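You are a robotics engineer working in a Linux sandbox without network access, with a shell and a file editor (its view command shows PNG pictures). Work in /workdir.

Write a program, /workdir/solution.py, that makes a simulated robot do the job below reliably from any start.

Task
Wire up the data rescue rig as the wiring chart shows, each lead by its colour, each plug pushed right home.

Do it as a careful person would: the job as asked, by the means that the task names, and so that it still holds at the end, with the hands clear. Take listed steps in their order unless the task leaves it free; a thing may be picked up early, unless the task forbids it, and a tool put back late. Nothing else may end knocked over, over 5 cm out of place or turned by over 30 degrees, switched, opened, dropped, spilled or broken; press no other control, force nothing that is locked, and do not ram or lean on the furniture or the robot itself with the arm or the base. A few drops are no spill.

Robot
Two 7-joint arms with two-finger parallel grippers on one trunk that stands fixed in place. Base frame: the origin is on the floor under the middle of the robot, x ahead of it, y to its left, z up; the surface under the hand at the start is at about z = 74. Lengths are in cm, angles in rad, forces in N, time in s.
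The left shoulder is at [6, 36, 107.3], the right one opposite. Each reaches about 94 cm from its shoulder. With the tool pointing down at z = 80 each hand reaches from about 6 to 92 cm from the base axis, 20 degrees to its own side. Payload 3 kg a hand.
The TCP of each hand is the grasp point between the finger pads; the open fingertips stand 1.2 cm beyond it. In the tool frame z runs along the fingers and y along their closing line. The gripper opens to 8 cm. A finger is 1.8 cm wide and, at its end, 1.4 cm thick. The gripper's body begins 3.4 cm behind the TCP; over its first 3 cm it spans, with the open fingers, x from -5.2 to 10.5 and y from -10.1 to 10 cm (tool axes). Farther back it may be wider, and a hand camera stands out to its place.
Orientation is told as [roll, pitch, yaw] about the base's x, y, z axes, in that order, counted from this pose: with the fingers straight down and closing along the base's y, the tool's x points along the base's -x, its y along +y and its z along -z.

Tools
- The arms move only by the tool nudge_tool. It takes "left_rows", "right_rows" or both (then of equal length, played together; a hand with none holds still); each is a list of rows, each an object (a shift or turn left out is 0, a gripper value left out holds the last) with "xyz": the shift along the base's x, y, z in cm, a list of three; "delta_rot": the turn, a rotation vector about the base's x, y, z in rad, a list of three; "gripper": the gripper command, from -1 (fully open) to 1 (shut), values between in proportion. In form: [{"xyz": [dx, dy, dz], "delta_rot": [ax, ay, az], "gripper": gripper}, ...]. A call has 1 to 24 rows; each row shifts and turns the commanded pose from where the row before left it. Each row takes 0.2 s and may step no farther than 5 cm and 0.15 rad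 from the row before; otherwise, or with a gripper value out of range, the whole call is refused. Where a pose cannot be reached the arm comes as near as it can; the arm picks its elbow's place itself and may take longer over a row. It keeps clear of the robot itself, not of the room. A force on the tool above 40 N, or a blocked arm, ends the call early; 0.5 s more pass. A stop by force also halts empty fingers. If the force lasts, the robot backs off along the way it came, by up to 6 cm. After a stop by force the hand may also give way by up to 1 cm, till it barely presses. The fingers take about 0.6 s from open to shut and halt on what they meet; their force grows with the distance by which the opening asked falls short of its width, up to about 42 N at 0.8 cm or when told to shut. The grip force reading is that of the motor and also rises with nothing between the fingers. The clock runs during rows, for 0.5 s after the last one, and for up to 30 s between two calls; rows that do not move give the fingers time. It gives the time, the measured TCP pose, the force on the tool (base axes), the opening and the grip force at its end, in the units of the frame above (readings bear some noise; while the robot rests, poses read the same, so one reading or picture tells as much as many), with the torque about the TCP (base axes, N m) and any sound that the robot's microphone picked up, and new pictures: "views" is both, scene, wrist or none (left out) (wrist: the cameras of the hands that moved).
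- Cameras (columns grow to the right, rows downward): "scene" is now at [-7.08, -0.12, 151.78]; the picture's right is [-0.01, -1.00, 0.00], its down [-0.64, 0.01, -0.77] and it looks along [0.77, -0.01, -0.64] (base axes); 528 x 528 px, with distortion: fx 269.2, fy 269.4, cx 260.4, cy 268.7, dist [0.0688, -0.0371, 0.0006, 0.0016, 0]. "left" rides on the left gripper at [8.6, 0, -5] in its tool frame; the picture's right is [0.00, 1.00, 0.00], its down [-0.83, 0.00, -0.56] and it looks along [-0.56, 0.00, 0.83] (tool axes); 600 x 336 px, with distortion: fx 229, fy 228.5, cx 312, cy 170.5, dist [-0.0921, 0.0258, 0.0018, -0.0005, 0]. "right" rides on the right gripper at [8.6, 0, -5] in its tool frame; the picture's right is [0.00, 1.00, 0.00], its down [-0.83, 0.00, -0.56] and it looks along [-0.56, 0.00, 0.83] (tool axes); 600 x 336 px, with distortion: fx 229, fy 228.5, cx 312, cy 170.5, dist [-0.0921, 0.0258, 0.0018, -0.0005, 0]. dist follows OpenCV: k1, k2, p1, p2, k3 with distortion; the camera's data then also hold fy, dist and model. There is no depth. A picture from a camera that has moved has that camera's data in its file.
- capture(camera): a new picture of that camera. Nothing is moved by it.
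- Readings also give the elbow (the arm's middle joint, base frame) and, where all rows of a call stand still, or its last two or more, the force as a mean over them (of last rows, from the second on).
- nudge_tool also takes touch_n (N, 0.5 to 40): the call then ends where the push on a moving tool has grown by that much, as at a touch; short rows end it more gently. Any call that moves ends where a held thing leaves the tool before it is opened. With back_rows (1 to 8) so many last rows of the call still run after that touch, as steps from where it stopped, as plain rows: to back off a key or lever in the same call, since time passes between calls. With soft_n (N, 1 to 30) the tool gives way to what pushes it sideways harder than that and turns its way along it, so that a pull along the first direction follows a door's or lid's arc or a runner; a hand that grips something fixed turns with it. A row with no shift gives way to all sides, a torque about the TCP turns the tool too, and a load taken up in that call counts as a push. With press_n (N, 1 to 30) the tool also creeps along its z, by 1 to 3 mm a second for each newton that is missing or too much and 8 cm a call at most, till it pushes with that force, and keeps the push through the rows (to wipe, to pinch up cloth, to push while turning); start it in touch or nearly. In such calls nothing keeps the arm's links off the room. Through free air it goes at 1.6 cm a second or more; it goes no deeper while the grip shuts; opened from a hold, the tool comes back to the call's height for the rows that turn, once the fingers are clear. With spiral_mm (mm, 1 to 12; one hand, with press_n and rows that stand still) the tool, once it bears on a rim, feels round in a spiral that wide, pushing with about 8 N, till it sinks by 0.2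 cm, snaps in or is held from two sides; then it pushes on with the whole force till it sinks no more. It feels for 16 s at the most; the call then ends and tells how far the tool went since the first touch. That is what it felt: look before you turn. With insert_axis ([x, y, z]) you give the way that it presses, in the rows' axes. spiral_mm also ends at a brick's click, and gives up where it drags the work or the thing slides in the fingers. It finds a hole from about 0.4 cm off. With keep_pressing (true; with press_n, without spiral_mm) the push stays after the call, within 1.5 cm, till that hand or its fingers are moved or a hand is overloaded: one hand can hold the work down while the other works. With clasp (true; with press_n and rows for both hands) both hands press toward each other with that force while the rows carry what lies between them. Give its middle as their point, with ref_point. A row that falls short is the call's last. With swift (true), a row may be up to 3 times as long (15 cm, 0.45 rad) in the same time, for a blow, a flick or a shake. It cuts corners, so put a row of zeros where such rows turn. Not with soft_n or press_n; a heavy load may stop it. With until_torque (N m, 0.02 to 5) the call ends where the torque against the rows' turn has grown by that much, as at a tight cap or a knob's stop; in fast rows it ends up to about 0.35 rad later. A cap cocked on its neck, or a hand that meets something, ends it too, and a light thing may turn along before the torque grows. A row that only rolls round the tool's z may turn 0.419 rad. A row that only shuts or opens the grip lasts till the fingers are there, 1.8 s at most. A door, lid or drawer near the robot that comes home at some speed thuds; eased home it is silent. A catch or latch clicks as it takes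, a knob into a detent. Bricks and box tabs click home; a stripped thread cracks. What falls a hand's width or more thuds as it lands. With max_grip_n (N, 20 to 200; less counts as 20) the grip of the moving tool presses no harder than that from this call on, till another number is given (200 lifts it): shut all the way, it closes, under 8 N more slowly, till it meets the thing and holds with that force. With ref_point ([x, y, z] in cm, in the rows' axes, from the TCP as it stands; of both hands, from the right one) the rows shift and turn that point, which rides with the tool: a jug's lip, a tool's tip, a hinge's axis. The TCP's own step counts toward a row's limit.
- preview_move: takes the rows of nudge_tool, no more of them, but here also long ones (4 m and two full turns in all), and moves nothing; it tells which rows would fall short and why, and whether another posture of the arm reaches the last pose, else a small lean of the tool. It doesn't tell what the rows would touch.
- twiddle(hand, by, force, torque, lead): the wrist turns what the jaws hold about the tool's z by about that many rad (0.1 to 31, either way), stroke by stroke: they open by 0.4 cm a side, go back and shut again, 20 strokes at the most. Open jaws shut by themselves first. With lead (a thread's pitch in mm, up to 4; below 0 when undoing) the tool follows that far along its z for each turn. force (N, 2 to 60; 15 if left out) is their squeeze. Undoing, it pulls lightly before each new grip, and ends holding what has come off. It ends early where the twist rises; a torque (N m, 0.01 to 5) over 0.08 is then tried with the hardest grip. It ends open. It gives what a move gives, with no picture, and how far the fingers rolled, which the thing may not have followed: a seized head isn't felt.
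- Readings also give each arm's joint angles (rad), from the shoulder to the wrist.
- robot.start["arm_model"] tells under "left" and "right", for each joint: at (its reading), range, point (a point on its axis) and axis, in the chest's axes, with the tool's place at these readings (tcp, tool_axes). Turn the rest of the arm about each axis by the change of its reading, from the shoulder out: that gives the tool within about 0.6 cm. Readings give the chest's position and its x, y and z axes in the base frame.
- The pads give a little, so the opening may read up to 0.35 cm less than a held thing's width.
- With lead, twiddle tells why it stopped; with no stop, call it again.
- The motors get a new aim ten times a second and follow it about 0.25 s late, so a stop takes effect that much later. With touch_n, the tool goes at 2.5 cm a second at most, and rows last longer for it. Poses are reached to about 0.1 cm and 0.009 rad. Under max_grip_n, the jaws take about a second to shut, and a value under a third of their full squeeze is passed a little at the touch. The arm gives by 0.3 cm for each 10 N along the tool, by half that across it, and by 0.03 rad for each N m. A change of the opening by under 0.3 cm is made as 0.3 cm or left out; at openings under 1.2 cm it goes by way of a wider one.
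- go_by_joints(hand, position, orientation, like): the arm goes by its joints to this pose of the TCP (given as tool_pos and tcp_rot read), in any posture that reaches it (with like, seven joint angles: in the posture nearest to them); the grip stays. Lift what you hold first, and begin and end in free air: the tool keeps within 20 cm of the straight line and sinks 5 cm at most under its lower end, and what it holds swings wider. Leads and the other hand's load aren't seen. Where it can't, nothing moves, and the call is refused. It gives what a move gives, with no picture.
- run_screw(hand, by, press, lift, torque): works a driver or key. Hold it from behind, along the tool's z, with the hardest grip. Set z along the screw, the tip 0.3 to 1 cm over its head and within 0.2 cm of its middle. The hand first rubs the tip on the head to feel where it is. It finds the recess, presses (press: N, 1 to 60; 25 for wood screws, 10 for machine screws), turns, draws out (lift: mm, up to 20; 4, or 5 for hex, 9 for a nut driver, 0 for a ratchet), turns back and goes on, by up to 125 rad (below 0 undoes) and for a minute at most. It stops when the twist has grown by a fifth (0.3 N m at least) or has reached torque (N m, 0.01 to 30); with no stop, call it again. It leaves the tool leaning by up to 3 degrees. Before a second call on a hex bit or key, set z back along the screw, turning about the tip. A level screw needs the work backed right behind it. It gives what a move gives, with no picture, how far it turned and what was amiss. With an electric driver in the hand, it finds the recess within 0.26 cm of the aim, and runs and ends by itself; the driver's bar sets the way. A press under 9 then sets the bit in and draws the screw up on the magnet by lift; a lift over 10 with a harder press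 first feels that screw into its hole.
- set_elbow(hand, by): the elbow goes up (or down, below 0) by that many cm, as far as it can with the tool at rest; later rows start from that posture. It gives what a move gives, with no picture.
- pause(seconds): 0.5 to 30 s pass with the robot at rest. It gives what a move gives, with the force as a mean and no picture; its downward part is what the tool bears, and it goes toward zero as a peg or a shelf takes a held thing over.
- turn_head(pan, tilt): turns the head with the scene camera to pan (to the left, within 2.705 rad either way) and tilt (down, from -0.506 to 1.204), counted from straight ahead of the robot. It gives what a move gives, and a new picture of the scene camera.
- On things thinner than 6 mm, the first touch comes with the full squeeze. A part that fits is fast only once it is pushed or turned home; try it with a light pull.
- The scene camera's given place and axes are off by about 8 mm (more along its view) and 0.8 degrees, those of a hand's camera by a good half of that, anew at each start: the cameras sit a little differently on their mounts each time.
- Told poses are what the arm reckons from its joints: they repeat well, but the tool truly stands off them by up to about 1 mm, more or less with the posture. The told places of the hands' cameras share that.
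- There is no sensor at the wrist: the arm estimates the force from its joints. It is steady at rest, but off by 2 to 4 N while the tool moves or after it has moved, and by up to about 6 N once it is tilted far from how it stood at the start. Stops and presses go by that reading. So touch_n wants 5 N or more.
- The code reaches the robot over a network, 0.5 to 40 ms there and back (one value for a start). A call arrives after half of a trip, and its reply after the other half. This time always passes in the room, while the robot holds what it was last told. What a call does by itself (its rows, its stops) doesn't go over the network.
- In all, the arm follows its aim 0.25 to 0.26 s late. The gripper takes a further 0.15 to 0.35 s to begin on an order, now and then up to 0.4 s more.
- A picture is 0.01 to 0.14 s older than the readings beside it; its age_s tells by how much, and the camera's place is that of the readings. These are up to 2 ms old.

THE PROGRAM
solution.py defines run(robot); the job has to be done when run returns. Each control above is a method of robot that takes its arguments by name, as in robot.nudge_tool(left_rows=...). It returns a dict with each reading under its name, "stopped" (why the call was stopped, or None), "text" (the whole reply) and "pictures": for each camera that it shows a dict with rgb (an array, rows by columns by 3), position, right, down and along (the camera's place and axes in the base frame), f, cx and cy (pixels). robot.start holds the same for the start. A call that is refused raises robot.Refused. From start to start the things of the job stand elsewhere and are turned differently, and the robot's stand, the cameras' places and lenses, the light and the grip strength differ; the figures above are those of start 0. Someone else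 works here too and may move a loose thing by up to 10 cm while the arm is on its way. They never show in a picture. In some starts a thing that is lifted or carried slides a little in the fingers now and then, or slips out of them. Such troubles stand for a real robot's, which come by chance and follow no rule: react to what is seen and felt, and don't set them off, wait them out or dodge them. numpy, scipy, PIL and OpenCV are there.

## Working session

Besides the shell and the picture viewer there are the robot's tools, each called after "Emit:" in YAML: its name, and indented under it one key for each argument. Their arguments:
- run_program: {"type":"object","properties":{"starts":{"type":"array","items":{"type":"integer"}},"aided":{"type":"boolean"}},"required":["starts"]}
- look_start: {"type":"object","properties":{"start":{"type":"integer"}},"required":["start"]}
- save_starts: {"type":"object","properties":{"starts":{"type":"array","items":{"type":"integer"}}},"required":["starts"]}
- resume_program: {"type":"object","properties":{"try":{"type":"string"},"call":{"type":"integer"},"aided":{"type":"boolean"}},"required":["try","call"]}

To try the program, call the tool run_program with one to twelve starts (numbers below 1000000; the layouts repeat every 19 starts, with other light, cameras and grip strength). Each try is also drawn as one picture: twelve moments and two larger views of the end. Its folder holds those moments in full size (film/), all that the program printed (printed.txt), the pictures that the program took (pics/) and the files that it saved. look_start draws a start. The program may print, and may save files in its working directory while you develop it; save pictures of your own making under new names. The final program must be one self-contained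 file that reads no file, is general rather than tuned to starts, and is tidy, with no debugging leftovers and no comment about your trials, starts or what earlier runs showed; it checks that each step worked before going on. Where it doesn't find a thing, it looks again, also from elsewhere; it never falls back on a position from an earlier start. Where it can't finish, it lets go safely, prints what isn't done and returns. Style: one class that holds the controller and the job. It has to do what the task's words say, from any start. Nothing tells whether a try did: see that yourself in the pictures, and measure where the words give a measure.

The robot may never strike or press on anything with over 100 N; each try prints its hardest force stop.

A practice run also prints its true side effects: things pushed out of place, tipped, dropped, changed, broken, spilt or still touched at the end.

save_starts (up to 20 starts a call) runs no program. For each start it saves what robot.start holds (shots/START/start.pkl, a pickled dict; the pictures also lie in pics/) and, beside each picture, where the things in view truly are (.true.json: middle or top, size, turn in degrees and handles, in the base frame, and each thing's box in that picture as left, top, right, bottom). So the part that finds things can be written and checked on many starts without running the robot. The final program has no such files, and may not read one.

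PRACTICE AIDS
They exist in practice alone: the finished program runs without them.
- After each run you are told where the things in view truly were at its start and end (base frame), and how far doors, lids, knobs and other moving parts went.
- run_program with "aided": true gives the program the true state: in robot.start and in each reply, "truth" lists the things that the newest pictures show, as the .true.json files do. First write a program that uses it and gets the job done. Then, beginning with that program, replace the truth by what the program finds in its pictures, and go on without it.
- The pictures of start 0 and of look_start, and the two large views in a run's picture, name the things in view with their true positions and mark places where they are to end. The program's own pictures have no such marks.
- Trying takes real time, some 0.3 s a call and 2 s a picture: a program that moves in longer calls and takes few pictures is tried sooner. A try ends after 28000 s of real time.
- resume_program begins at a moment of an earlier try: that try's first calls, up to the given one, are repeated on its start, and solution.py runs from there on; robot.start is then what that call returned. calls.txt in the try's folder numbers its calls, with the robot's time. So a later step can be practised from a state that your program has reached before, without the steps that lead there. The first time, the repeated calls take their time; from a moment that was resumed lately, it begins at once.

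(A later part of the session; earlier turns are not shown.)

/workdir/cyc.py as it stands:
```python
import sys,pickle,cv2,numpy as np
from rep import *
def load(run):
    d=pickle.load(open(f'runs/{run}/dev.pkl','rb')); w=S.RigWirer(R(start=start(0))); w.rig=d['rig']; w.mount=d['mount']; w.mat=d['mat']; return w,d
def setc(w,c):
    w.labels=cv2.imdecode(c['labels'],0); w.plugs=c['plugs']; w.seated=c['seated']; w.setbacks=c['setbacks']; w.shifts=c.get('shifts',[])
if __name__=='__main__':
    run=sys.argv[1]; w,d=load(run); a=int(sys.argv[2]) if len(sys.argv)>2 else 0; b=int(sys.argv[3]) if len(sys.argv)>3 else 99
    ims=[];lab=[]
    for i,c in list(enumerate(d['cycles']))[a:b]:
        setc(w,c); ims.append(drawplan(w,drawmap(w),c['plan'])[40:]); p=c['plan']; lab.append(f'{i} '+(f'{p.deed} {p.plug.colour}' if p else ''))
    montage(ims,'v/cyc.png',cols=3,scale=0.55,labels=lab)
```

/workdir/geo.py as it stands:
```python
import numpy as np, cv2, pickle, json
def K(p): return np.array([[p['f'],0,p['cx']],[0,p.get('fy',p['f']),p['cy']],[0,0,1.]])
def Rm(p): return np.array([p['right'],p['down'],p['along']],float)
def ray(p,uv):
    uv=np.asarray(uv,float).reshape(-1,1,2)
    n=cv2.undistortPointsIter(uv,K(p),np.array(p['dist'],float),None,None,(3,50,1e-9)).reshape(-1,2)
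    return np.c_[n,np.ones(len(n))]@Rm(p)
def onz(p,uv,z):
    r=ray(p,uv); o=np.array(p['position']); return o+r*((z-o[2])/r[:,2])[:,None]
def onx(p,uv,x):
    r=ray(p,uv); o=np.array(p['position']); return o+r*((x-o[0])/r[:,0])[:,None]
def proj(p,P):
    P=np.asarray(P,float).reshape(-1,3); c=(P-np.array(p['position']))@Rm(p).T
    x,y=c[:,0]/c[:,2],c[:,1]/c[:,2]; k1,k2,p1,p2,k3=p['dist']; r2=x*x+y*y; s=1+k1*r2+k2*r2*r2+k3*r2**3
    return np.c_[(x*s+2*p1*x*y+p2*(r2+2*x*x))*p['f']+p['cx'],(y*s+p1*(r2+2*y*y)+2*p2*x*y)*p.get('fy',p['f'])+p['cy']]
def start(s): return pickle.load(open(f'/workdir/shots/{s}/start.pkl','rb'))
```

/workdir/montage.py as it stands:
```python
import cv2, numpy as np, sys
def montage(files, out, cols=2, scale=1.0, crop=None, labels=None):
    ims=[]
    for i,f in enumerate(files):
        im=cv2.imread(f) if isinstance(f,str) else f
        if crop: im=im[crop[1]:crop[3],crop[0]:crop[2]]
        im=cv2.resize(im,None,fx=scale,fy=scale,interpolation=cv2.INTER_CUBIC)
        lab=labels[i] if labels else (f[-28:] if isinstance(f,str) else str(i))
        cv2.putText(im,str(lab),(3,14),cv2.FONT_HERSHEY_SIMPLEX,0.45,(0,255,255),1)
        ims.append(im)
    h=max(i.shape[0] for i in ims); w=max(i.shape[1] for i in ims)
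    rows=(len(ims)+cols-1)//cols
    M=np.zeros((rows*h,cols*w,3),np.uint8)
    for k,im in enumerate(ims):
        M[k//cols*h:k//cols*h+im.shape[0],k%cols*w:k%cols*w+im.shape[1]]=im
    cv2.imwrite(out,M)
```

View /workdir/v/a.png

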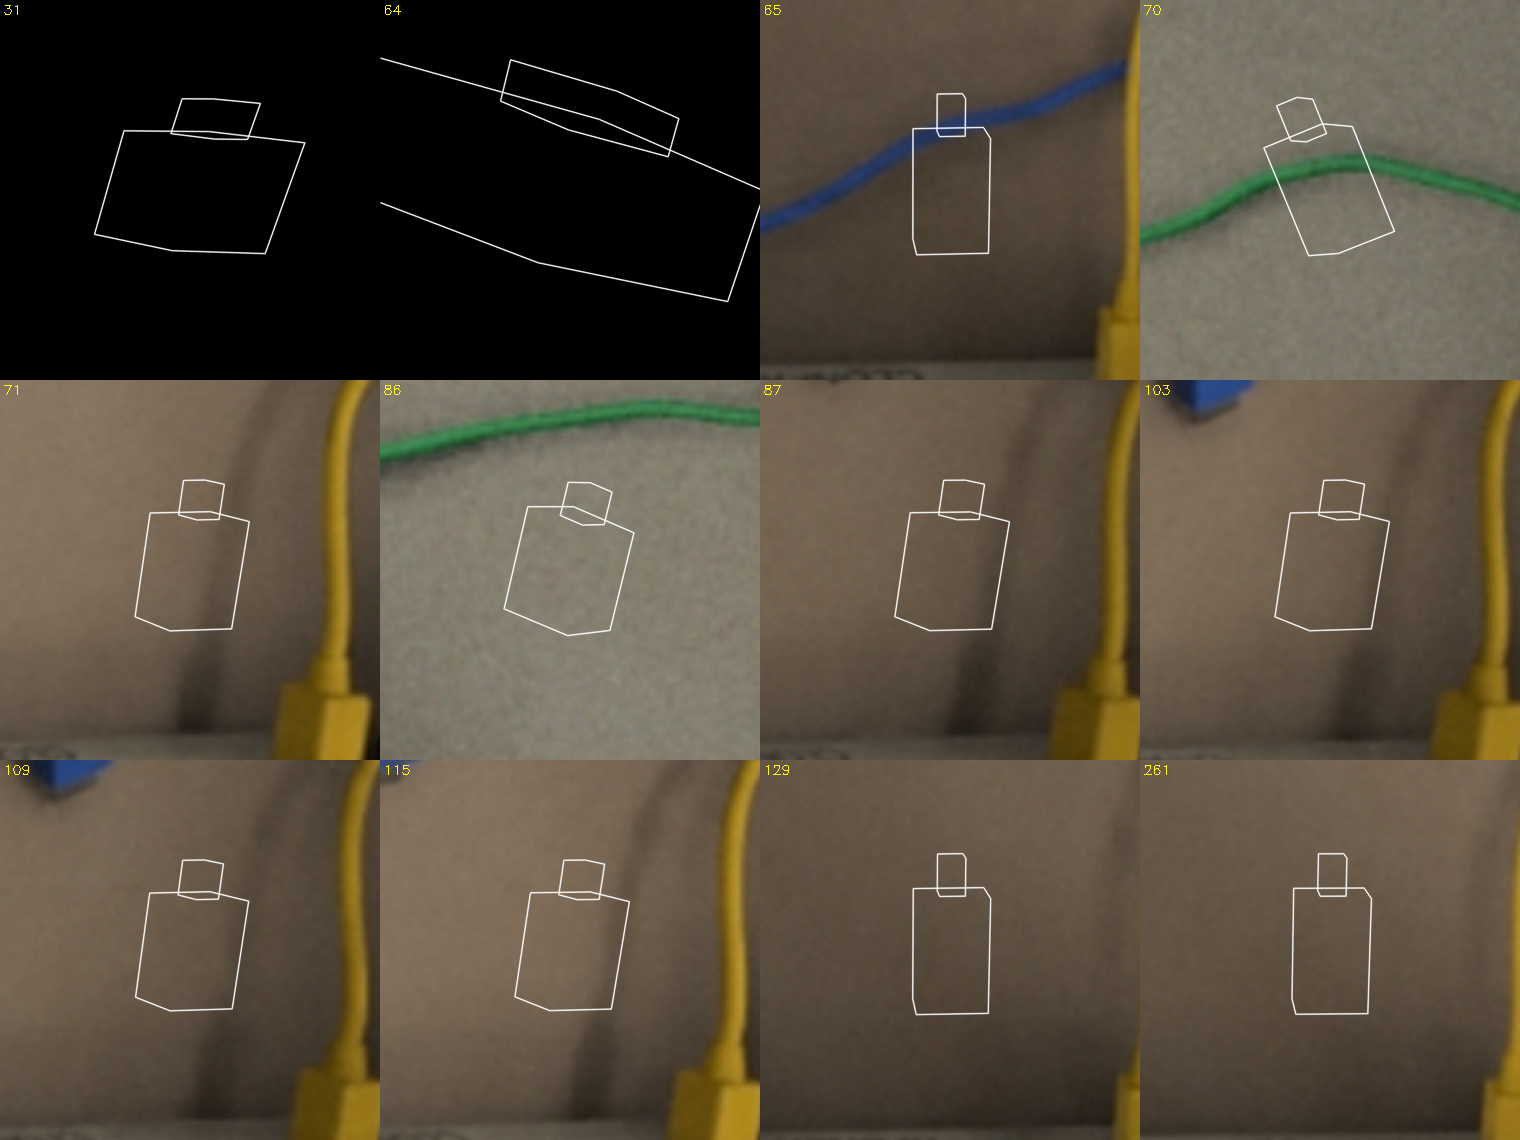

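```bash
cd /workdir; wc -l src/*.py; cat rep.py; cat t24.py; cat mk.sh
```

```text
   85 src/a_head.py
  130 src/b_motion.py
  158 src/c_vision.py
  243 src/d_leads.py
   57 src/dev.py
    9 src/dev1.py
  344 src/e_plan.py
  242 src/f_deeds.py
 1268 total
import glob,json,cv2,numpy as np,os,sys,pickle
from types import SimpleNamespace as R
import final as S
from geo import start
from montage import montage
np.set_printoptions(precision=3,suppress=True,linewidth=170)
def pic(f):
    p=json.load(open(f[:-4]+'.json')); p['rgb']=np.ascontiguousarray(cv2.imread(f)[:,:,::-1]); h='left' if 'left' in os.path.basename(f) else 'right'
    return R(hand=h,picture=p,rgb=p['rgb'],shares=None,file=f)
def pics(run): return [f for f in sorted(glob.glob(f'runs/{run}/pics/*.png')) if 'scene' not in f and not os.path.basename(f).startswith('000_')]
def wirer(run):
    w=S.RigWirer(R(start=start(0))); F=pics(run)
    w.rig=w.find_rig([pic(f) for f in F[:2]]); V=[pic(f) for f in F[2:10]]; assert w.fit_rig(V)
    return w,F,V
def view(w,f):
    v=pic(f); return w.place(v,w.rig,w.mount[v.hand])
PAL=np.array([(70,70,70),(0,0,255),(0,220,255),(255,120,0),(0,200,0)],np.uint8)
def px(p): return (int((S.MAP_Y[1]-p[1])/S.MAP_CELL),int((S.MAP_X[1]-p[0])/S.MAP_CELL))
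def drawmap(w):
    im=np.ascontiguousarray(PAL[w.labels][::-1,::-1])
    for lo,hi,_,_ in S.DEVICES: cv2.rectangle(im,px((0,lo)),px((9,hi)),(200,200,200))
    cv2.line(im,px((S.BENCH_EDGE,-50)),px((S.BENCH_EDGE,50)),(150,150,150))
    for p in w.plugs:
        cv2.arrowedLine(im,px(p.pose[:2]),px(p.pose[:2]+3*w.heading(p.pose[5])),(255,255,255),1)
    return im
def outline(w,v,colour,pose,half=4.0,size=300):
    k=w.kind(colour); sg=np.stack(np.meshgrid(*[(-0.5,0.5)]*3),-1).reshape(-1,3)
    c=w.project(v,pose[:3]); sc=v.picture['f']/((pose[:3]-v.origin)@v.axes[2]); z=size/(2*half*sc)
    M=np.array([[z,0,size/2-z*c[0]],[0,z,size/2-z*c[1]]]); im=cv2.warpAffine(np.ascontiguousarray(v.rgb[:,:,::-1]),M,(size,size),flags=cv2.INTER_CUBIC)
    for B in (sg*(S.BODY,k.width,k.height),sg*(S.RELIEF,0.6,0.5)-((S.BODY+S.RELIEF)/2,0,0)):
        q=(w.project(v,pose[:3]+B@w.axes(pose).T)-c)*z+size/2
        cv2.polylines(im,[cv2.convexHull((q*16).astype(np.int32))],True,(255,255,255),1,cv2.LINE_AA,4)
    return im
def drawplan(w,im,p):
    if p is None: return im
    def hand(pose,o,c):
        for sd in(-1,1):
            q=[pose[:2]+a*w.heading(pose[5])+sd*b*w.heading(pose[5]+np.pi/2) for a,b in((-.9,o/2),(.9,o/2),(.9,o/2+1.4),(-.9,o/2+1.4))]
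            cv2.polylines(im,[np.array([px(k) for k in q])],True,c,1)
    if p.deed=='grasp': hand(w.grasp_pose(p.plug.pose,0),w.kind(p.plug.colour).width+1,(255,255,255)); cv2.line(im,px(p.point),px((0,S.SOCKETS[p.socket][0])),(160,160,160))
    if getattr(p,'draw',None) is not None: cv2.arrowedLine(im,px(p.point),px(p.draw),(255,0,255),1)
    if p.deed=='carry': hand(p.pose,p.opening,(255,255,255)); hand(p.path[-1],0.4,(255,0,255))
    if p.deed=='rake': hand(p.pose,0,(255,255,255)); hand(p.end,0,(255,0,255))
    return im
from cyc import *
run=sys.argv[1]; w,d=load(run); F=pics(run); ims=[]
for n in map(int,sys.argv[2:]):
    f=[f for f in d['fits'] if f[0]==n][0]; v=view(w,F[n])
    ims.append(outline(w,v,f[1],f[2],half=4.5,size=380))
montage(ims,'v/a.png',cols=4,scale=1,labels=sys.argv[2:])
cd /workdir/src; cat a_head.py b_motion.py c_vision.py d_leads.py e_plan.py f_deeds.py > ../final.py
if [ "$1" = final ]; then cp ../final.py ../solution.py; else cat ../final.py dev.py > ../solution.py; fi
```

```bash
cd /workdir; cat src/a_head.py src/b_motion.py src/c_vision.py
```

```text
"""Wires up the data rescue rig as its wiring chart shows.

Lengths are in cm, forces in N. Planning is done in the rig's frame: x toward
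the devices, whose front faces are at x = 0, y to the left of the rig's middle,
z up from the bench. A pose is (x, y, z, roll, pitch, yaw). A hand's own frame
has x ahead (away from its camera), y along the closing line and z up.
"""
from functools import lru_cache
from types import SimpleNamespace as Record

import cv2
import numpy as np
from scipy.optimize import least_squares
from scipy.sparse.csgraph import dijkstra
from scipy.spatial.transform import Rotation

BENCH_Z = 74.0
BENCH_EDGE = -22.7
SOCKET_Z = 3.2
BODY, RELIEF, CORD, ROUNDING = 2.8, 0.9, 0.4, 0.24
KINDS = {
    'barrel': Record(width=1.2, height=1.2, tip=0.9, hole=(0.64, 0.64)),
    'usb': Record(width=1.7, height=1.0, tip=0.9, hole=(1.38, 0.6)),
    'lan': Record(width=1.5, height=1.3, tip=1.3, hole=(1.32, 0.92)),
}
SOCKETS = {
    'supply 12 V': (30.3, 'barrel'), 'supply 19 V': (22.7, 'barrel'),
    'dock 12 V': (12.7, 'barrel'), 'dock DATA': (6.3, 'usb'),
    'cloner 19 V': (-2.8, 'barrel'), 'cloner SOURCE': (-7.6, 'usb'),
    'cloner TARGET': (-12.4, 'usb'), 'cloner LAN': (-17.2, 'lan'),
    'store LAN': (-26.05, 'lan'), 'store COPY': (-31.25, 'usb'),
}
WIRING = {
    'red': ('supply 12 V', 'dock 12 V'),
    'yellow': ('supply 19 V', 'cloner 19 V'),
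    'blue': ('dock DATA', 'cloner SOURCE'),
    'green': ('cloner LAN', 'store LAN'),
}
LEAD_LENGTH = {'red': 44.0, 'yellow': 51.0, 'blue': 44.0, 'green': 44.4}
# How a cord sinks to the bench behind a plug that is in: lengths along it, and heights there.
ARCH = ((0.0, 3.0, 6.0, 10.0, 14.0), (3.2, 2.9, 2.35, 1.45, 0.65))
# Log chroma of each lead, counted from that of the mat.
CHROMA = {'red': (0.55, -0.37), 'yellow': (0.76, 0.37), 'blue': (-0.85, -0.07), 'green': (-0.33, 0.49)}
# Devices: y from, y to, height, colour.
DEVICES = [(19.0, 33.8, 7.0, (95, 102, 115)), (3.0, 15.8, 6.2, (38, 36, 36)),
           (-19.8, -0.2, 6.2, (185, 180, 165)), (-33.8, -23.0, 7.8, (30, 55, 115))]
DEVICE_DEPTH = 9.0
MAT_RGB = (120, 100, 85)
# Other things to keep off (disk, tool stand, its tools, battery tray): x from, x to, y from, y to, height.
OBSTACLES = [(3.5, 7.0, 4.5, 14.5, 11.2), (-19.0, 6.0, 45.5, 64.0, 2.5),
             (-17.0, 4.0, 47.5, 64.0, 13.0), (-16.0, 8.0, -70.0, -48.0, 3.0)]
# The hand without its fingers: x from, x to, half width, height of the underside over the TCP.
HAND = [(-1.6, 1.6, 10.1, 3.4), (-2.3, 2.3, 10.3, 4.6), (-3.2, 3.2, 10.3, 7.0), (2.8, 5.2, 1.9, 4.3),
        (-9.4, -3.0, 3.0, 4.5), (-11.3, -9.4, 3.0, 6.0), (-5.5, 5.5, 5.5, 9.0)]
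PAD_HALF, PAD_THICK, PAD_BELOW = 0.9, 1.4, 1.2
SIDE = {'left': 1, 'right': -1}
SHOULDER = (6.0, 36.0)
READY_JOINTS = [0.0, 0.0, 0.0, 2.25, 0.0, 0.9, 0.0]
TRAVEL_Z, CARRY_Z = 16.0, 8.5
GRASP_TILT, GRASP_BACK = 6.0, 0.35
STIFFNESS = 32.0
MAP_X, MAP_Y, MAP_CELL = (-26.0, 10.0), (-47.0, 45.0), 0.1


class RigWirer:
    """Finds the rig and the leads with the hand cameras and plugs them in one by one."""

    def __init__(self, robot):
        self.robot = robot
        self.state = robot.start
        self.rig = np.zeros(3)
        self.aim = {hand: self.reading(hand) for hand in SIDE}
        self.mount = {hand: np.zeros(6) for hand in SIDE}
        self.mat = {}
        self.views = []
        self.labels = None
        self.plugs = []
        self.seated = {}
        self.setbacks = []
        self.shifts = []
        self.last_shift = None
        self.hull = np.array([(x, y, z) for low, high, half, z in HAND
                              for x in np.linspace(low, high, int((high - low) / 0.8) + 2)
                              for y in np.linspace(-half, half, int(half / 0.3) + 2)])

    # ---------------------------------------------------------------- frames and motion

    @staticmethod
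    def pose(x, y, z, yaw=0.0, tilt=0.0, roll=0.0):
        """A pose from angles in degrees; with a tilt the fingers point forward."""
        return np.array([x, y, z, *np.radians([roll, -tilt, yaw])])

    @staticmethod
    def axes(pose):
        return Rotation.from_euler('xyz', pose[3:]).as_matrix()

    def compose(self, frame, pose):
        """A pose that is given in the frame of another."""
        axes = self.axes(frame)
        return np.r_[frame[:3] + axes @ pose[:3], Rotation.from_matrix(axes @ self.axes(pose)).as_euler('xyz')]

    def inverse(self, pose):
        axes = self.axes(pose)
        return np.r_[-pose[:3] @ axes, Rotation.from_matrix(axes.T).as_euler('xyz')]

    @staticmethod
    def at_height(pose, z):
        return np.r_[pose[:2], z, pose[3:]]

    @staticmethod
    def heading(yaw):
        return np.array([np.cos(yaw), np.sin(yaw)])

    @staticmethod
    def wrapped(angle):
        return (angle + np.pi) % (2 * np.pi) - np.pi

    @staticmethod
    def placement(rig):
        """Origin and axes of the rig's frame in the base frame."""
        return np.array([rig[0], rig[1], BENCH_Z]), Rotation.from_euler('z', rig[2]).as_matrix()

    def to_base(self, pose):
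        origin, axes = self.placement(self.rig)
        return np.r_[origin + axes @ pose[:3], pose[3:5], pose[5] + self.rig[2]]

    def to_rig(self, pose):
        origin, axes = self.placement(self.rig)
        return np.r_[(pose[:3] - origin) @ axes, pose[3:5], pose[5] - self.rig[2]]

    def reading(self, hand, near_yaw=0.0):
        pose = np.r_[self.state[hand + '_tool_pos'], self.state[hand + '_tcp_rot']]
        pose[5] = near_yaw + self.wrapped(pose[5] - near_yaw)
        return pose

    def where(self, hand):
        return self.to_rig(self.reading(hand, self.aim[hand][5]))

    def aimed(self, hand, x=0.0, y=0.0, z=0.0):
        """The commanded pose in the rig's frame, shifted."""
        return self.to_rig(self.aim[hand]) + [x, y, z, 0, 0, 0]

    def force(self, hand):
        return np.array(self.state[hand + '_wrist_force']) @ self.placement(self.rig)[1]

    def width(self, hand):
        return self.state[hand + '_grip_width']

    def rows(self, hand, poses, step, turn=0.135):
        """Rows that lead from the commanded pose through the given ones."""
        track = [self.aim[hand]]
        for pose in poses:
            start, end = track[-1], self.to_base(pose)
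            shift = end - start
            count = int(np.ceil(max(np.linalg.norm(shift[:3]) / step, np.linalg.norm(shift[3:]) / turn, 1)))
            track += [start + shift * k / count for k in range(1, count + 1)]
        turns = Rotation.from_euler('xyz', np.array(track)[:, 3:])
        turns = (turns[1:] * turns[:-1].inv()).as_rotvec()
        return [{'xyz': (b[:3] - a[:3]).tolist(), 'delta_rot': w.tolist()}
                for a, b, w in zip(track, track[1:], turns)]

    def move(self, paths, step=4.5, opening=None, settle=0, slack=1.0, **options):
        """Moves each named hand through its poses; raises RuntimeError unless all arrive."""
        rows = {hand: self.rows(hand, poses, step) for hand, poses in paths.items()}
        count = max(map(len, rows.values())) + settle
        for hand, poses in paths.items():
            rows[hand] += [{} for _ in range(count - len(rows[hand]))]
            self.aim[hand] = self.to_base(poses[-1])
            if opening is not None:
                rows[hand][0]['gripper'] = 1 - opening / 4
        trouble = None
        for first in range(0, count, 24):
            self.state = self.robot.nudge_tool(
                **{hand + '_rows': rows[hand][first:first + 24] for hand in rows}, **options)
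            trouble = self.state['stopped']
            if trouble:
                break
        for hand in paths:
            now = self.reading(hand, self.aim[hand][5])
            error = now - self.aim[hand]
            if np.linalg.norm(error[:3]) > slack or np.linalg.norm(error[3:]) > 0.08:
                trouble = trouble or f'the {hand} hand fell short'
        if trouble:
            for hand in paths:
                self.aim[hand] = self.reading(hand, self.aim[hand][5])
            raise RuntimeError(trouble)

    def grip(self, hand, opening, **options):
        self.state = self.robot.nudge_tool(**{hand + '_rows': [{'gripper': 1 - opening / 4}]}, **options)
        if self.state['stopped']:
            self.aim[hand] = self.reading(hand, self.aim[hand][5])

    def reach(self, hand, pose, step=3.0):
        """Moves to a pose; gives what must be added to poses near it for the hand to be truly there."""
        self.move({hand: [pose]}, step=step, settle=1)
        return np.r_[(pose - self.where(hand))[:3], 0, 0, 0]

    def rise(self, hand):
        """Goes straight up until the hand is over everything on the bench."""
        lack = TRAVEL_Z - 2.0 - self.aimed(hand)[2]
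        if lack > 0:
            self.move({hand: [self.aimed(hand, z=min(lack, 4.0)), self.aimed(hand, z=lack + 2.0)]}, step=3.0, slack=3.0)

    def rest_pose(self, hand):
        return self.to_rig(self.pose(37.0, 57.0 * SIDE[hand], BENCH_Z + 30.0))

    def straighten(self, hand):
        """Takes the arm to its rest pose in the ready posture."""
        self.rise(hand)
        self.move({hand: [self.aimed(hand, z=max(26.0 - self.aimed(hand)[2], 0.0))]}, slack=8.0)
        goal = self.to_base(self.rest_pose(hand))
        self.state = self.robot.go_by_joints(hand=hand, position=goal[:3].tolist(),
                                             orientation=goal[3:].tolist(), like=READY_JOINTS)
        self.aim[hand] = self.reading(hand)

    # ---------------------------------------------------------------- cameras

    def look(self, hand):
        picture = self.robot.capture(camera=hand)['pictures'][hand]
        return self.place(Record(hand=hand, picture=picture, rgb=picture['rgb'], shares=None), self.rig, self.mount[hand])

    def place(self, view, rig, mount):
        """Sets the view's camera in the rig's frame, corrected for how it sits on its mount."""
        origin, axes = self.placement(rig)
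        told = np.array([view.picture[name] for name in ('right', 'down', 'along')], float)
        view.origin = (view.picture['position'] + mount[:3] @ told - origin) @ axes
        view.axes = Rotation.from_rotvec(mount[3:]).as_matrix().T @ told @ axes
        return view

    @staticmethod
    def project(view, points):
        """Pixels of points; those far outside the field of view land far outside the picture."""
        local = (np.asarray(points, float) - view.origin) @ view.axes.T
        depth = np.maximum(local[..., 2], 0.01)
        x, y = np.clip(local[..., 0] / depth, -3, 3), np.clip(local[..., 1] / depth, -3, 3)
        lens = view.picture
        k1, k2, p1, p2, k3 = lens['dist']
        r2 = x * x + y * y
        scale = 1 + r2 * (k1 + r2 * (k2 + r2 * k3))
        return np.stack([(x * scale + 2 * p1 * x * y + p2 * (r2 + 2 * x * x)) * lens['f'] + lens['cx'],
                         (y * scale + 2 * p2 * x * y + p1 * (r2 + 2 * y * y)) * lens['fy'] + lens['cy']], -1)

    @staticmethod
    def inside(view, pixels, border=0):
        size = np.array(view.rgb.shape[1::-1]) - 1
        return np.all((pixels >= border) & (pixels <= size - border), -1)

    def sample(self, view, image, points, method=cv2.INTER_LINEAR):
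        pixels = self.project(view, points).astype(np.float32)
        return cv2.remap(image, pixels[..., 0], pixels[..., 1], method)

    @staticmethod
    def chroma(rgb):
        red, green, blue = np.moveaxis(np.log(cv2.GaussianBlur(rgb.astype(np.float32), (0, 0), 0.6) + 12), -1, 0)
        return np.stack([(red - blue) / 2 ** 0.5, (2 * green - red - blue) / 6 ** 0.5], -1)

    def shares(self, view):
        """For each lead, how much of its colour each pixel shows."""
        if view.shares is None:
            chroma = self.chroma(view.rgb) - self.mat[view.hand]
            view.shares = {}
            for colour, (a, b) in CHROMA.items():
                size = np.hypot(a, b)
                along = np.maximum(chroma @ [a, b] / size, 0)
                across = chroma @ [-b, a] / size / (0.06 + 0.18 * along)
                view.shares[colour] = (along / size * np.exp(-np.minimum(across ** 4, 50))).astype(np.float32)
        return view.shares

    # ---------------------------------------------------------------- the rig

    def find_rig(self, views):
        """Rough place of the rig: where the devices' colours match the pictures best."""
        points, colours = [], []
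        for low, high, top, rgb in DEVICES:
            for y in np.arange(low + 0.6, high, 1.5):
                points += [(0, y, 0.7), (0, y, top / 2), (0, y, top - 0.7), (0.8, y, top), (7.5, y, top),
                           (-0.8, y, 0), (-2, y, 0)]
                colours += [np.multiply(rgb, 0.8)] * 3 + [np.multiply(rgb, 1.1)] * 2 + [MAT_RGB] * 2
        x, y, z = np.transpose(points)
        expected = np.log(np.array(colours) + 10)
        views = [self.place(view, np.zeros(3), np.zeros(6)) for view in views]
        images = [np.log(cv2.GaussianBlur(view.rgb, (0, 0), 1.5).astype(np.float32) + 10) for view in views]

        def best_of(*ranges):
            rigs = np.stack(np.meshgrid(*ranges), -1).reshape(-1, 3)
            cos, sin = np.cos(rigs[:, 2:]), np.sin(rigs[:, 2:])
            world = np.stack([rigs[:, :1] + cos * x - sin * y, rigs[:, 1:2] + sin * x + cos * y, z + 0 * cos], -1)
            score = 0
            for view, image in zip(views, images):
                seen = self.inside(view, self.project(view, world))[..., None]
                error = self.sample(view, image, world) - expected
                error -= (error * seen).sum(1, keepdims=True) / (seen.sum(1, keepdims=True) + 1e-9)
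                light = error.mean(2, keepdims=True)
                match = np.exp(-light ** 2 / 0.12 - ((error - light) ** 2).sum(2, keepdims=True) / 0.03)
                score = score + (seen * (match - 0.2)).sum((1, 2))
            return rigs[score.argmax()]

        rig = best_of(np.arange(54, 80, 1.5), np.arange(-24, 24, 2.0), np.radians(np.arange(-12, 13, 3)))
        for step in (0.5, 0.2):
            rig = best_of(*[value + np.arange(-4, 5) * step * unit for value, unit in zip(rig, (1, 1, 0.02))])
        return rig

    def find_socket(self, view, name, radius):
        """The middle of a socket on its face, found as a hole with a rim; None if it is not seen well."""
        y, kind = SOCKETS[name]
        guess = np.array([0.0, y, SOCKET_Z])
        if not self.inside(view, self.project(view, guess), 15):
            return None
        cell, (wide, high), reach = 0.02, KINDS[kind].hole, int(radius / 0.02)
        columns, lines = int((wide / 2 + 0.35) / cell), int((high / 2 + 0.35) / cell)
        u, v = np.meshgrid(np.arange(-columns, columns + 1) * cell, np.arange(-lines, lines + 1) * cell)
        distance = np.hypot(u, v) - wide / 2 if kind == 'barrel' else np.maximum(abs(u) - wide / 2, abs(v) - high / 2)
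        blur = 0.8 * (guess - view.origin) @ view.axes[2] / view.picture['f'] / cell
        shapes = [cv2.GaussianBlur(np.clip(0.5 - (distance - rim) / cell, 0, 1), (0, 0), blur) for rim in (0, 0.08)]
        basis = np.linalg.qr(np.stack([a.ravel() for a in [np.ones_like(u), u, v] + shapes], 1))[0]
        across, up = np.meshgrid(np.arange(-columns - reach, columns + reach + 1) * cell,
                                 np.arange(-lines - reach, lines + reach + 1) * cell)
        face = guess + np.stack([0 * up, across, up], -1)
        patch = self.sample(view, view.rgb.mean(2).astype(np.float32), face, cv2.INTER_CUBIC)
        patch -= patch.mean()
        parts = [cv2.matchTemplate(patch, b.reshape(u.shape).astype(np.float32), cv2.TM_CCORR) ** 2 for b in basis.T]
        energy = cv2.matchTemplate(patch ** 2, np.ones(u.shape, np.float32), cv2.TM_CCORR) - sum(parts[:3])
        score = (parts[3] + parts[4]) / (np.maximum(energy, 0) + 0.5 * u.size)
        line, column = np.unravel_index(score.argmax(), score.shape)
        if score.max() < 0.7 or not (0 < line < 2 * reach and 0 < column < 2 * reach):
            return None
        return guess + np.array([0, column - reach, line - reach]) * cell

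    def fit_rig(self, views):
        """Fits the rig's place and both camera mounts to the sockets seen; True if they agree."""
        values = np.r_[self.rig, np.zeros(12)]
        mounts = {'left': slice(3, 9), 'right': slice(9, 15)}

        def errors(values, sightings):
            for view in views:
                self.place(view, values[:3], values[mounts[view.hand]])
            misses = [self.project(view, (0, SOCKETS[name][0], SOCKET_Z)) - pixel for view, name, pixel in sightings]
            return np.concatenate(misses + [values[3:] / np.tile([1, 1, 1, 0.02, 0.02, 0.02], 2)])

        for radius in (1.5, 0.5, 0.3):
            errors(values, [])
            found = [(view, name, self.find_socket(view, name, radius)) for view in views for name in SOCKETS]
            sightings = [(view, name, self.project(view, point)) for view, name, point in found if point is not None]
            if len(sightings) < 12:
                return False
            fit = least_squares(errors, values, args=(sightings,), loss='cauchy', f_scale=radius * 2.5, x_scale='jac')
            values = fit.x
        good = np.linalg.norm(fit.fun[:-12].reshape(-1, 2), axis=1) < 1.5
        if any(sum(ok and view.hand == hand for ok, (view, _, _) in zip(good, sightings)) < 9 for hand in SIDE):
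            return False
        self.rig, self.mount = values[:3], {hand: values[mounts[hand]] for hand in SIDE}
        return True

    def calibrate(self):
        """Finds the rig, then measures it and the cameras from several sides."""
        stations = [((-9, 27, 11, -20, 8, 0), (-9, -9, 10, 0, 14, 0)),
                    ((-8, 24, 8, 0, 16, 0), (-9, -14, 9, 30, 10, 8)),
                    ((-9, 14, 9, 25, 10, -8), (-8, -24, 8, 0, 16, 0)),
                    ((-9, 6, 10, -15, 14, 0), (-9, -30, 11, -20, 8, -8))]
        self.move({hand: [self.aimed(hand, z=max(24.0 - self.aimed(hand)[2], 0.0))] for hand in SIDE}, opening=8.0)
        for attempt, (x, y, z) in enumerate([(50, 20, 28), (42, 28, 34), (56, 18, 26)]):
            self.move({hand: [self.to_rig(self.pose(x, y * side, BENCH_Z + z))] for hand, side in SIDE.items()}, settle=1)
            self.rig = self.find_rig([self.look(hand) for hand in SIDE])
            views = []
            for pair in stations:
                poses = [self.pose(*station) + [-attempt, 0, attempt, 0, 0, 0] for station in pair]
                self.move({hand: [pose] for hand, pose in zip(SIDE, poses)}, settle=2)
                views += [self.look(hand) for hand in SIDE]
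            self.move({hand: [self.aimed(hand, z=7.0)] for hand in SIDE})
            if self.fit_rig(views):
                return True
        return False
```

```bash
cd /workdir; cat src/d_leads.py
```

```text
    # ---------------------------------------------------------------- the leads

    def kind(self, colour):
        return KINDS[SOCKETS[WIRING[colour][0]][1]]

    def survey(self, shift=0.0):
        """Looks down on the whole mat and finds the cords and the loose plugs."""
        self.views = []
        stations = [(30.0, -10.0), (10.0, -30.0)]
        if abs(self.aimed('left')[1]) < abs(self.aimed('right')[1]):
            stations.reverse()
        for pair in stations:
            self.move({hand: [self.pose(-7.5 - abs(shift), y + shift, TRAVEL_Z, tilt=-25)] for hand, y in zip(SIDE, pair)},
                      opening=8.0, settle=1)
            self.views += [self.look(hand) for hand in SIDE]
        self.chart_mat()

    def chart_mat(self):
        """Makes a map of the mat from the views: 0 where it is bare, else the number of the lead."""
        x, y = np.meshgrid(np.arange(*MAP_X, MAP_CELL), np.arange(*MAP_Y, MAP_CELL), indexing='ij')
        cells = np.stack([x, y, np.full_like(x, CORD / 2)], -1)
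        nearest = np.argmin([abs(y[0] - view.origin[1]) for view in self.views], 0)
        self.labels = np.zeros(x.shape, np.uint8)
        for index, view in enumerate(self.views):
            band = cells[:, nearest == index]
            if view.hand not in self.mat:
                self.mat[view.hand] = np.median(self.sample(view, self.chroma(view.rgb), band[80:220]), (0, 1))
            shares = np.stack(list(self.shares(view).values()), -1)
            for low, high, top, _ in DEVICES:
                corners = [(a, b, c) for a in (-0.1, DEVICE_DEPTH + 0.3) for c in (0, top + 0.3)
                           for b in np.linspace(low - 0.3, high + 0.3, 4)]
                cv2.fillConvexPoly(shares, cv2.convexHull(self.project(view, corners).round().astype(np.int32)), 0)
            shares = self.sample(view, shares, band)
            self.labels[:, nearest == index] = np.where(shares.max(2) > 0.42, shares.argmax(2) + 1, 0)
        self.labels[(x > 0) & (abs(y) < DEVICES[0][1])] = 0
        self.check_seats()
        for socket, seat in self.seated.items():
            seat.cord = self.trace(seat.colour, self.shadow((-BODY - RELIEF, SOCKETS[socket][0], SOCKET_Z)), np.pi)
            seat.arch = self.arch(seat.cord)
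        self.plugs = [plug for colour in WIRING for plug in self.find_plugs(colour)]

    def view_over(self, y):
        return min(self.views, key=lambda view: abs(view.origin[1] - y))

    def shadow(self, point):
        """Where a point that stands off the bench shows on the map."""
        eye = self.view_over(point[1]).origin
        return (eye + (point - eye) * (eye[2] - CORD / 2) / (eye[2] - point[2]))[:2]

    def arch(self, cord):
        """The true course of the raised part of a cord that was followed on the map from a socket."""
        points = []
        for point, length in zip(cord, np.arange(0, ARCH[0][-1], 0.5)):
            eye, z = self.view_over(point[1]).origin, np.interp(length, *ARCH)
            points.append([*(eye[:2] + (point - eye[:2]) * (eye[2] - z) / (eye[2] - CORD / 2)), z])
        return np.reshape(points, (-1, 3))

    def number(self, colour):
        return list(CHROMA).index(colour) + 1

    def cells(self, points):
        cells = np.round((np.asarray(points) - [MAP_X[0], MAP_Y[0]]) / MAP_CELL).astype(int)
        cells = np.clip(cells, 0, np.array(self.labels.shape) - 1)
        return cells[..., 0], cells[..., 1]

    def labels_at(self, points):
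        return self.labels[self.cells(points)]

    def patch(self, point, yaw, along, across, step=0.15):
        """Points that fill a rectangle laid out from a point, along a heading and across it."""
        a, b = np.meshgrid(*[np.linspace(low, high, int((high - low) / step) + 2) for low, high in (along, across)])
        return point + a.reshape(-1, 1) * self.heading(yaw) + b.reshape(-1, 1) * self.heading(yaw + np.pi / 2)

    def find_plugs(self, colour):
        """The loose plugs of a lead: thick ends on the map that a plug's outline fits."""
        kind, own = self.kind(colour), self.labels == self.number(colour)
        likeness = np.where(own, 1.0, 0.5 * (self.labels > 0)).astype(np.float32)
        likeness = cv2.copyMakeBorder(likeness, 50, 50, 50, 50, cv2.BORDER_CONSTANT)
        u, v = np.mgrid[-35:36, -35:36] * MAP_CELL
        yaws, kernels = np.radians(np.arange(-180, 180, 10)), []
        for yaw in yaws:
            along, across = u * np.cos(yaw) + v * np.sin(yaw), abs(v * np.cos(yaw) - u * np.sin(yaw))
            gap = np.maximum(abs(along) - BODY / 2, across - kind.width / 2)
            tail = (abs(abs(along) - 2.3) < 0.6) & (across < 0.25)
            parts = [(gap < 0, 1.0), ((gap > 0.45) & (gap < 0.9) & (across > 0.6), -1.0),
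                     (tail & (along < 0), 0.25), (tail & (along > 0), -0.25)]
            kernels.append(sum(weight * part / part.sum() for part, weight in parts).astype(np.float32))
        thickness, plugs = cv2.GaussianBlur(own.astype(np.float32), (0, 0), 4.5), []
        for socket in set(WIRING[colour]) & set(self.seated):
            line, column = self.cells(self.shadow((-BODY, SOCKETS[socket][0], SOCKET_Z)))
            cv2.circle(thickness, (int(column), int(line)), 26, 0, -1)
        for _ in range(5):
            line, column = np.unravel_index(thickness.argmax(), thickness.shape)
            if thickness[line, column] < 0.52:
                break
            scores = np.array([cv2.matchTemplate(likeness[line:line + 101, column:column + 101], kernel, cv2.TM_CCORR)
                               for kernel in kernels])
            turn, down, right = np.unravel_index(scores.argmax(), scores.shape)
            line, column = line + down - 15, column + right - 15
            cv2.circle(thickness, (int(column), int(line)), 24, 0, -1)
            point = np.array([MAP_X[0] + line * MAP_CELL, MAP_Y[0] + column * MAP_CELL, CORD / 2])
            view = self.view_over(point[1])
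            point += (view.origin - point) * (kind.height - CORD) / 2 / view.origin[2]
            if scores.max() > 0.7:
                pose, misfit = self.fit_plug(view, colour, np.r_[point, 0, 0, yaws[turn]], (1, 1, 0, 0, 0, 0.5))
                plugs.append(Record(colour=colour, pose=pose, misfit=misfit, score=scores.max(), cord=None))
        found = []
        for plug in sorted(plugs, key=lambda plug: -plug.score):
            if plug.misfit < 0.3 and all(np.linalg.norm((plug.pose - other.pose)[:2]) > 1.1 for other in found):
                found.append(plug)
        for plug in found:
            reverse = Record(colour=colour, pose=plug.pose + [0, 0, 0, 0, 0, np.pi], cord=None)
            if len(self.cord_of(plug)) < 8 and len(self.cord_of(reverse)) > 24:
                plug.pose, plug.cord = reverse.pose, reverse.cord
        return found[:len(set(WIRING[colour]) - set(self.seated))]

    def fit_plug(self, view, colour, guess, spread):
        """Fits a plug's outline to its colour in a view. spread tells how far each part of the pose
        may be off. Gives the pose and the share of the outline that does not fit."""
        kind, shares, spread = self.kind(colour), self.shares(view), np.array(spread, float)
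        signs = np.stack(np.meshgrid(*[(-0.5, 0.5)] * 3), -1).reshape(-1, 3)
        body = signs * (np.array([BODY, kind.width, kind.height]) - 2 * ROUNDING)
        relief = signs * (RELIEF + 0.4 - 2 * ROUNDING, 0.7 - 2 * ROUNDING, 0.6 - 2 * ROUNDING) - ((BODY + RELIEF) / 2 - 0.2, 0, 0)
        cord = signs * (1.3, 0.8, 0.8) - (BODY / 2 + RELIEF + 0.7, 0, 0)
        scale = view.picture['f'] / max((guess[:3] - view.origin) @ view.axes[2], 1.0)
        others = np.max([share for name, share in shares.items() if name != colour], 0)
        others = cv2.dilate(others, np.ones((3, 3), np.uint8))
        full = np.clip(cv2.dilate(shares[colour], np.ones((5, 5), np.uint8)), 0.45, 0.85)
        free = spread > 0

        def distance(corners, pose, pixels):
            outline = self.project(view, pose[:3] + corners @ self.axes(pose).T)
            outline = outline[cv2.convexHull(outline.astype(np.float32), returnPoints=False)[:, 0]]
            normals = (np.roll(outline, -1, 0) - outline) @ [[0, -1], [1, 0]]
            normals /= np.linalg.norm(normals, axis=1, keepdims=True) + 1e-9
            return (pixels @ normals.T - (outline * normals).sum(1)).max(1) / scale - ROUNDING

        def errors(values, pixels, seen, soft):
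            pose = guess.copy()
            pose[free] += values * spread[free]
            gap = np.minimum(distance(body, pose, pixels), distance(relief, pose, pixels))
            return np.r_[0.5 - 0.5 * np.tanh(gap / soft) - seen, 0.3 * values]

        stride, half = max(int(scale / 14), 1), int(4.2 * scale)
        box = np.stack(np.meshgrid(*[np.arange(-half, half + 1, stride)] * 2), -1).reshape(-1, 2)
        box += self.project(view, guess[:3]).round().astype(int)
        box = box[self.inside(view, box)]
        pose, values = guess.copy(), np.zeros(free.sum())
        for margin, soft in ((0.9, 0.2), (0.4, 0.03 + 0.8 / scale)):
            gap = distance(body, pose, box)
            keep = (gap < margin) & (others[box[:, 1], box[:, 0]] < 0.4)
            keep &= (gap < 0) | (distance(cord, pose, box) > 0)
            pixels, core = box[keep], gap[keep] < 0
            if core.sum() < 20:
                return pose, 1.0
            share = shares[colour][pixels[:, 1], pixels[:, 0]]
            light = view.rgb[pixels[:, 1], pixels[:, 0]].max(1)
            share = share * np.minimum(light / (0.45 * np.median(light[core]) + 1), 1) ** 2
            seen = np.clip(2 * share / full[pixels[:, 1], pixels[:, 0]] - 0.5, 0, 1)
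            fit = least_squares(errors, values, args=(pixels, seen, soft), max_nfev=25)
            values = fit.x
            pose[free] = guess[free] + values * spread[free]
        return pose, np.abs(fit.fun[:len(seen)]).sum() / core.sum()

    def trace(self, colour, start, yaw=None):
        """The cord from a point on it to its far end, as points 0.5 cm apart: the longest smooth
        way along its colour that sets out with about this heading and does not double back."""
        own = self.labels == self.number(colour)
        away = cv2.distanceTransform((~own).astype(np.uint8), cv2.DIST_L2, 3) * MAP_CELL
        gain = np.minimum(cv2.GaussianBlur(own.astype(np.float32), (0, 0), 2.0) / 0.6, 1.0) - np.minimum(away, 0.8)
        gain = np.where(own | (self.labels == 0), gain, np.maximum(gain, 0.0))
        gain[0], gain[-1], gain[:, 0], gain[:, -1] = -0.1, -0.8, -0.8, -0.8
        gain[self.cells(self.patch((0, 0), 0, (0, 1.5), (-DEVICES[0][1], DEVICES[0][1]), 0.09))] = -0.1
        yaws = np.radians(np.arange(0, 360, 10.0))
        if yaw is not None:
            yaws = yaw + np.radians(np.arange(-30, 31, 10.0))
            gain[self.cells(self.patch(start, yaw, (-4.0, 0.0), (-1.0, 1.0), 0.05))] = -0.2
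        turns = np.radians([-125, -70, -34, -18, -7, 0, 7, 18, 34, 70, 125])
        bending = np.minimum(5.0 * turns ** 2, 2.0 * abs(turns) ** 0.5)
        paths, scores, best = np.tile(start, (len(yaws), 1, 1)), np.zeros(len(yaws)), (3.0, np.zeros((0, 2)))
        for _ in range(int(2 * LEAD_LENGTH[colour])):
            parents, yaws = np.repeat(np.arange(len(yaws)), len(turns)), (yaws[:, None] + turns).ravel()
            points = paths[parents, -1] + 0.5 * self.heading(yaws).T
            ends = points.reshape(len(paths), len(turns), 1, 2)
            gaps = [(paths[:, None, :-1, k] - ends[..., k]) ** 2 for k in (0, 1)]
            again = (gaps[0] + gaps[1] < 0.5).any(2).ravel()
            gains = gain[self.cells(points)]
            scores = (scores[:, None] - bending).ravel() + np.where(again, np.minimum(gains, -0.2), gains)
            order = np.argsort(-scores)
            states = np.round(np.c_[points, self.wrapped(yaws)][order] / 0.35) @ [1e6, 1e3, 1]
            keep = order[np.sort(np.unique(states, return_index=True)[1])[:200]]
            paths = np.concatenate([paths[parents[keep]], points[keep, None]], 1)
            yaws, scores = yaws[keep], scores[keep]
            if scores[0] > best[0]:
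                best = scores[0], paths[0]
            elif scores[0] < best[0] - 8.0:
                break
        return best[1]

    def cord_of(self, plug):
        if plug.cord is None:
            rear = plug.pose[:2] - (BODY / 2 + RELIEF) * self.heading(plug.pose[5])
            plug.cord = self.trace(plug.colour, rear, plug.pose[5] + np.pi)
        return plug.cord

    def covers(self, plug):
        """Where a plug's cord lies under another lead, as pairs of y and that lead's colour."""
        cord = self.cord_of(plug)
        points = np.vstack([cord[:-1] + share * np.diff(cord, axis=0) for share in np.arange(0, 1, 0.07)])
        return sorted({(round(point[1]), list(CHROMA)[label - 1]) for point, label in zip(points, self.labels_at(points))
                       if label not in (0, self.number(plug.colour))})

    def hidden_plug(self, colour):
        """A stand-in for a plug that is not seen: the far end of its cord, if that can be followed."""
        known = [self.cord_of(plug) for plug in self.plugs if plug.colour == colour]
        known += [seat.cord for seat in self.seated.values() if seat.colour == colour]
        cells = np.argwhere(self.labels == self.number(colour)) * MAP_CELL + [MAP_X[0], MAP_Y[0]]
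        if not known and len(cells):
            half = self.trace(colour, cells[len(cells) // 2])
            known = [self.trace(colour, half[-1])] if len(half) else []
        cord = known[0][::-1] if known else ()
        if len(cord) < 24:
            return None
        way = cord[0] - cord[6]
        pose = np.r_[cord[2], 0.6, 0, 0, np.arctan2(way[1], way[0])]
        return Record(colour=colour, pose=pose, misfit=1.0, cord=cord[6:])

    def home_pose(self, socket):
        return self.pose(-BODY / 2, SOCKETS[socket][0], SOCKET_Z)

    def check_seats(self):
        """Notes for each plug that is in whether it is home still, has crept out or is gone."""
        for socket, seat in list(self.seated.items()):
            home = self.home_pose(socket)
            pose, misfit = self.fit_plug(self.view_over(home[1]), seat.colour, home, (0.5, 0.1, 0, 0, 0, 0.03))
            seat.out, seat.misfit = home[0] - pose[0], misfit
            if misfit > 0.5 or seat.out > 1.2:
                del self.seated[socket]
                continue
            if seat.first is None:
                seat.first = seat.out
            seat.loose = seat.out > 0.27 or seat.out > seat.first + 0.15
```

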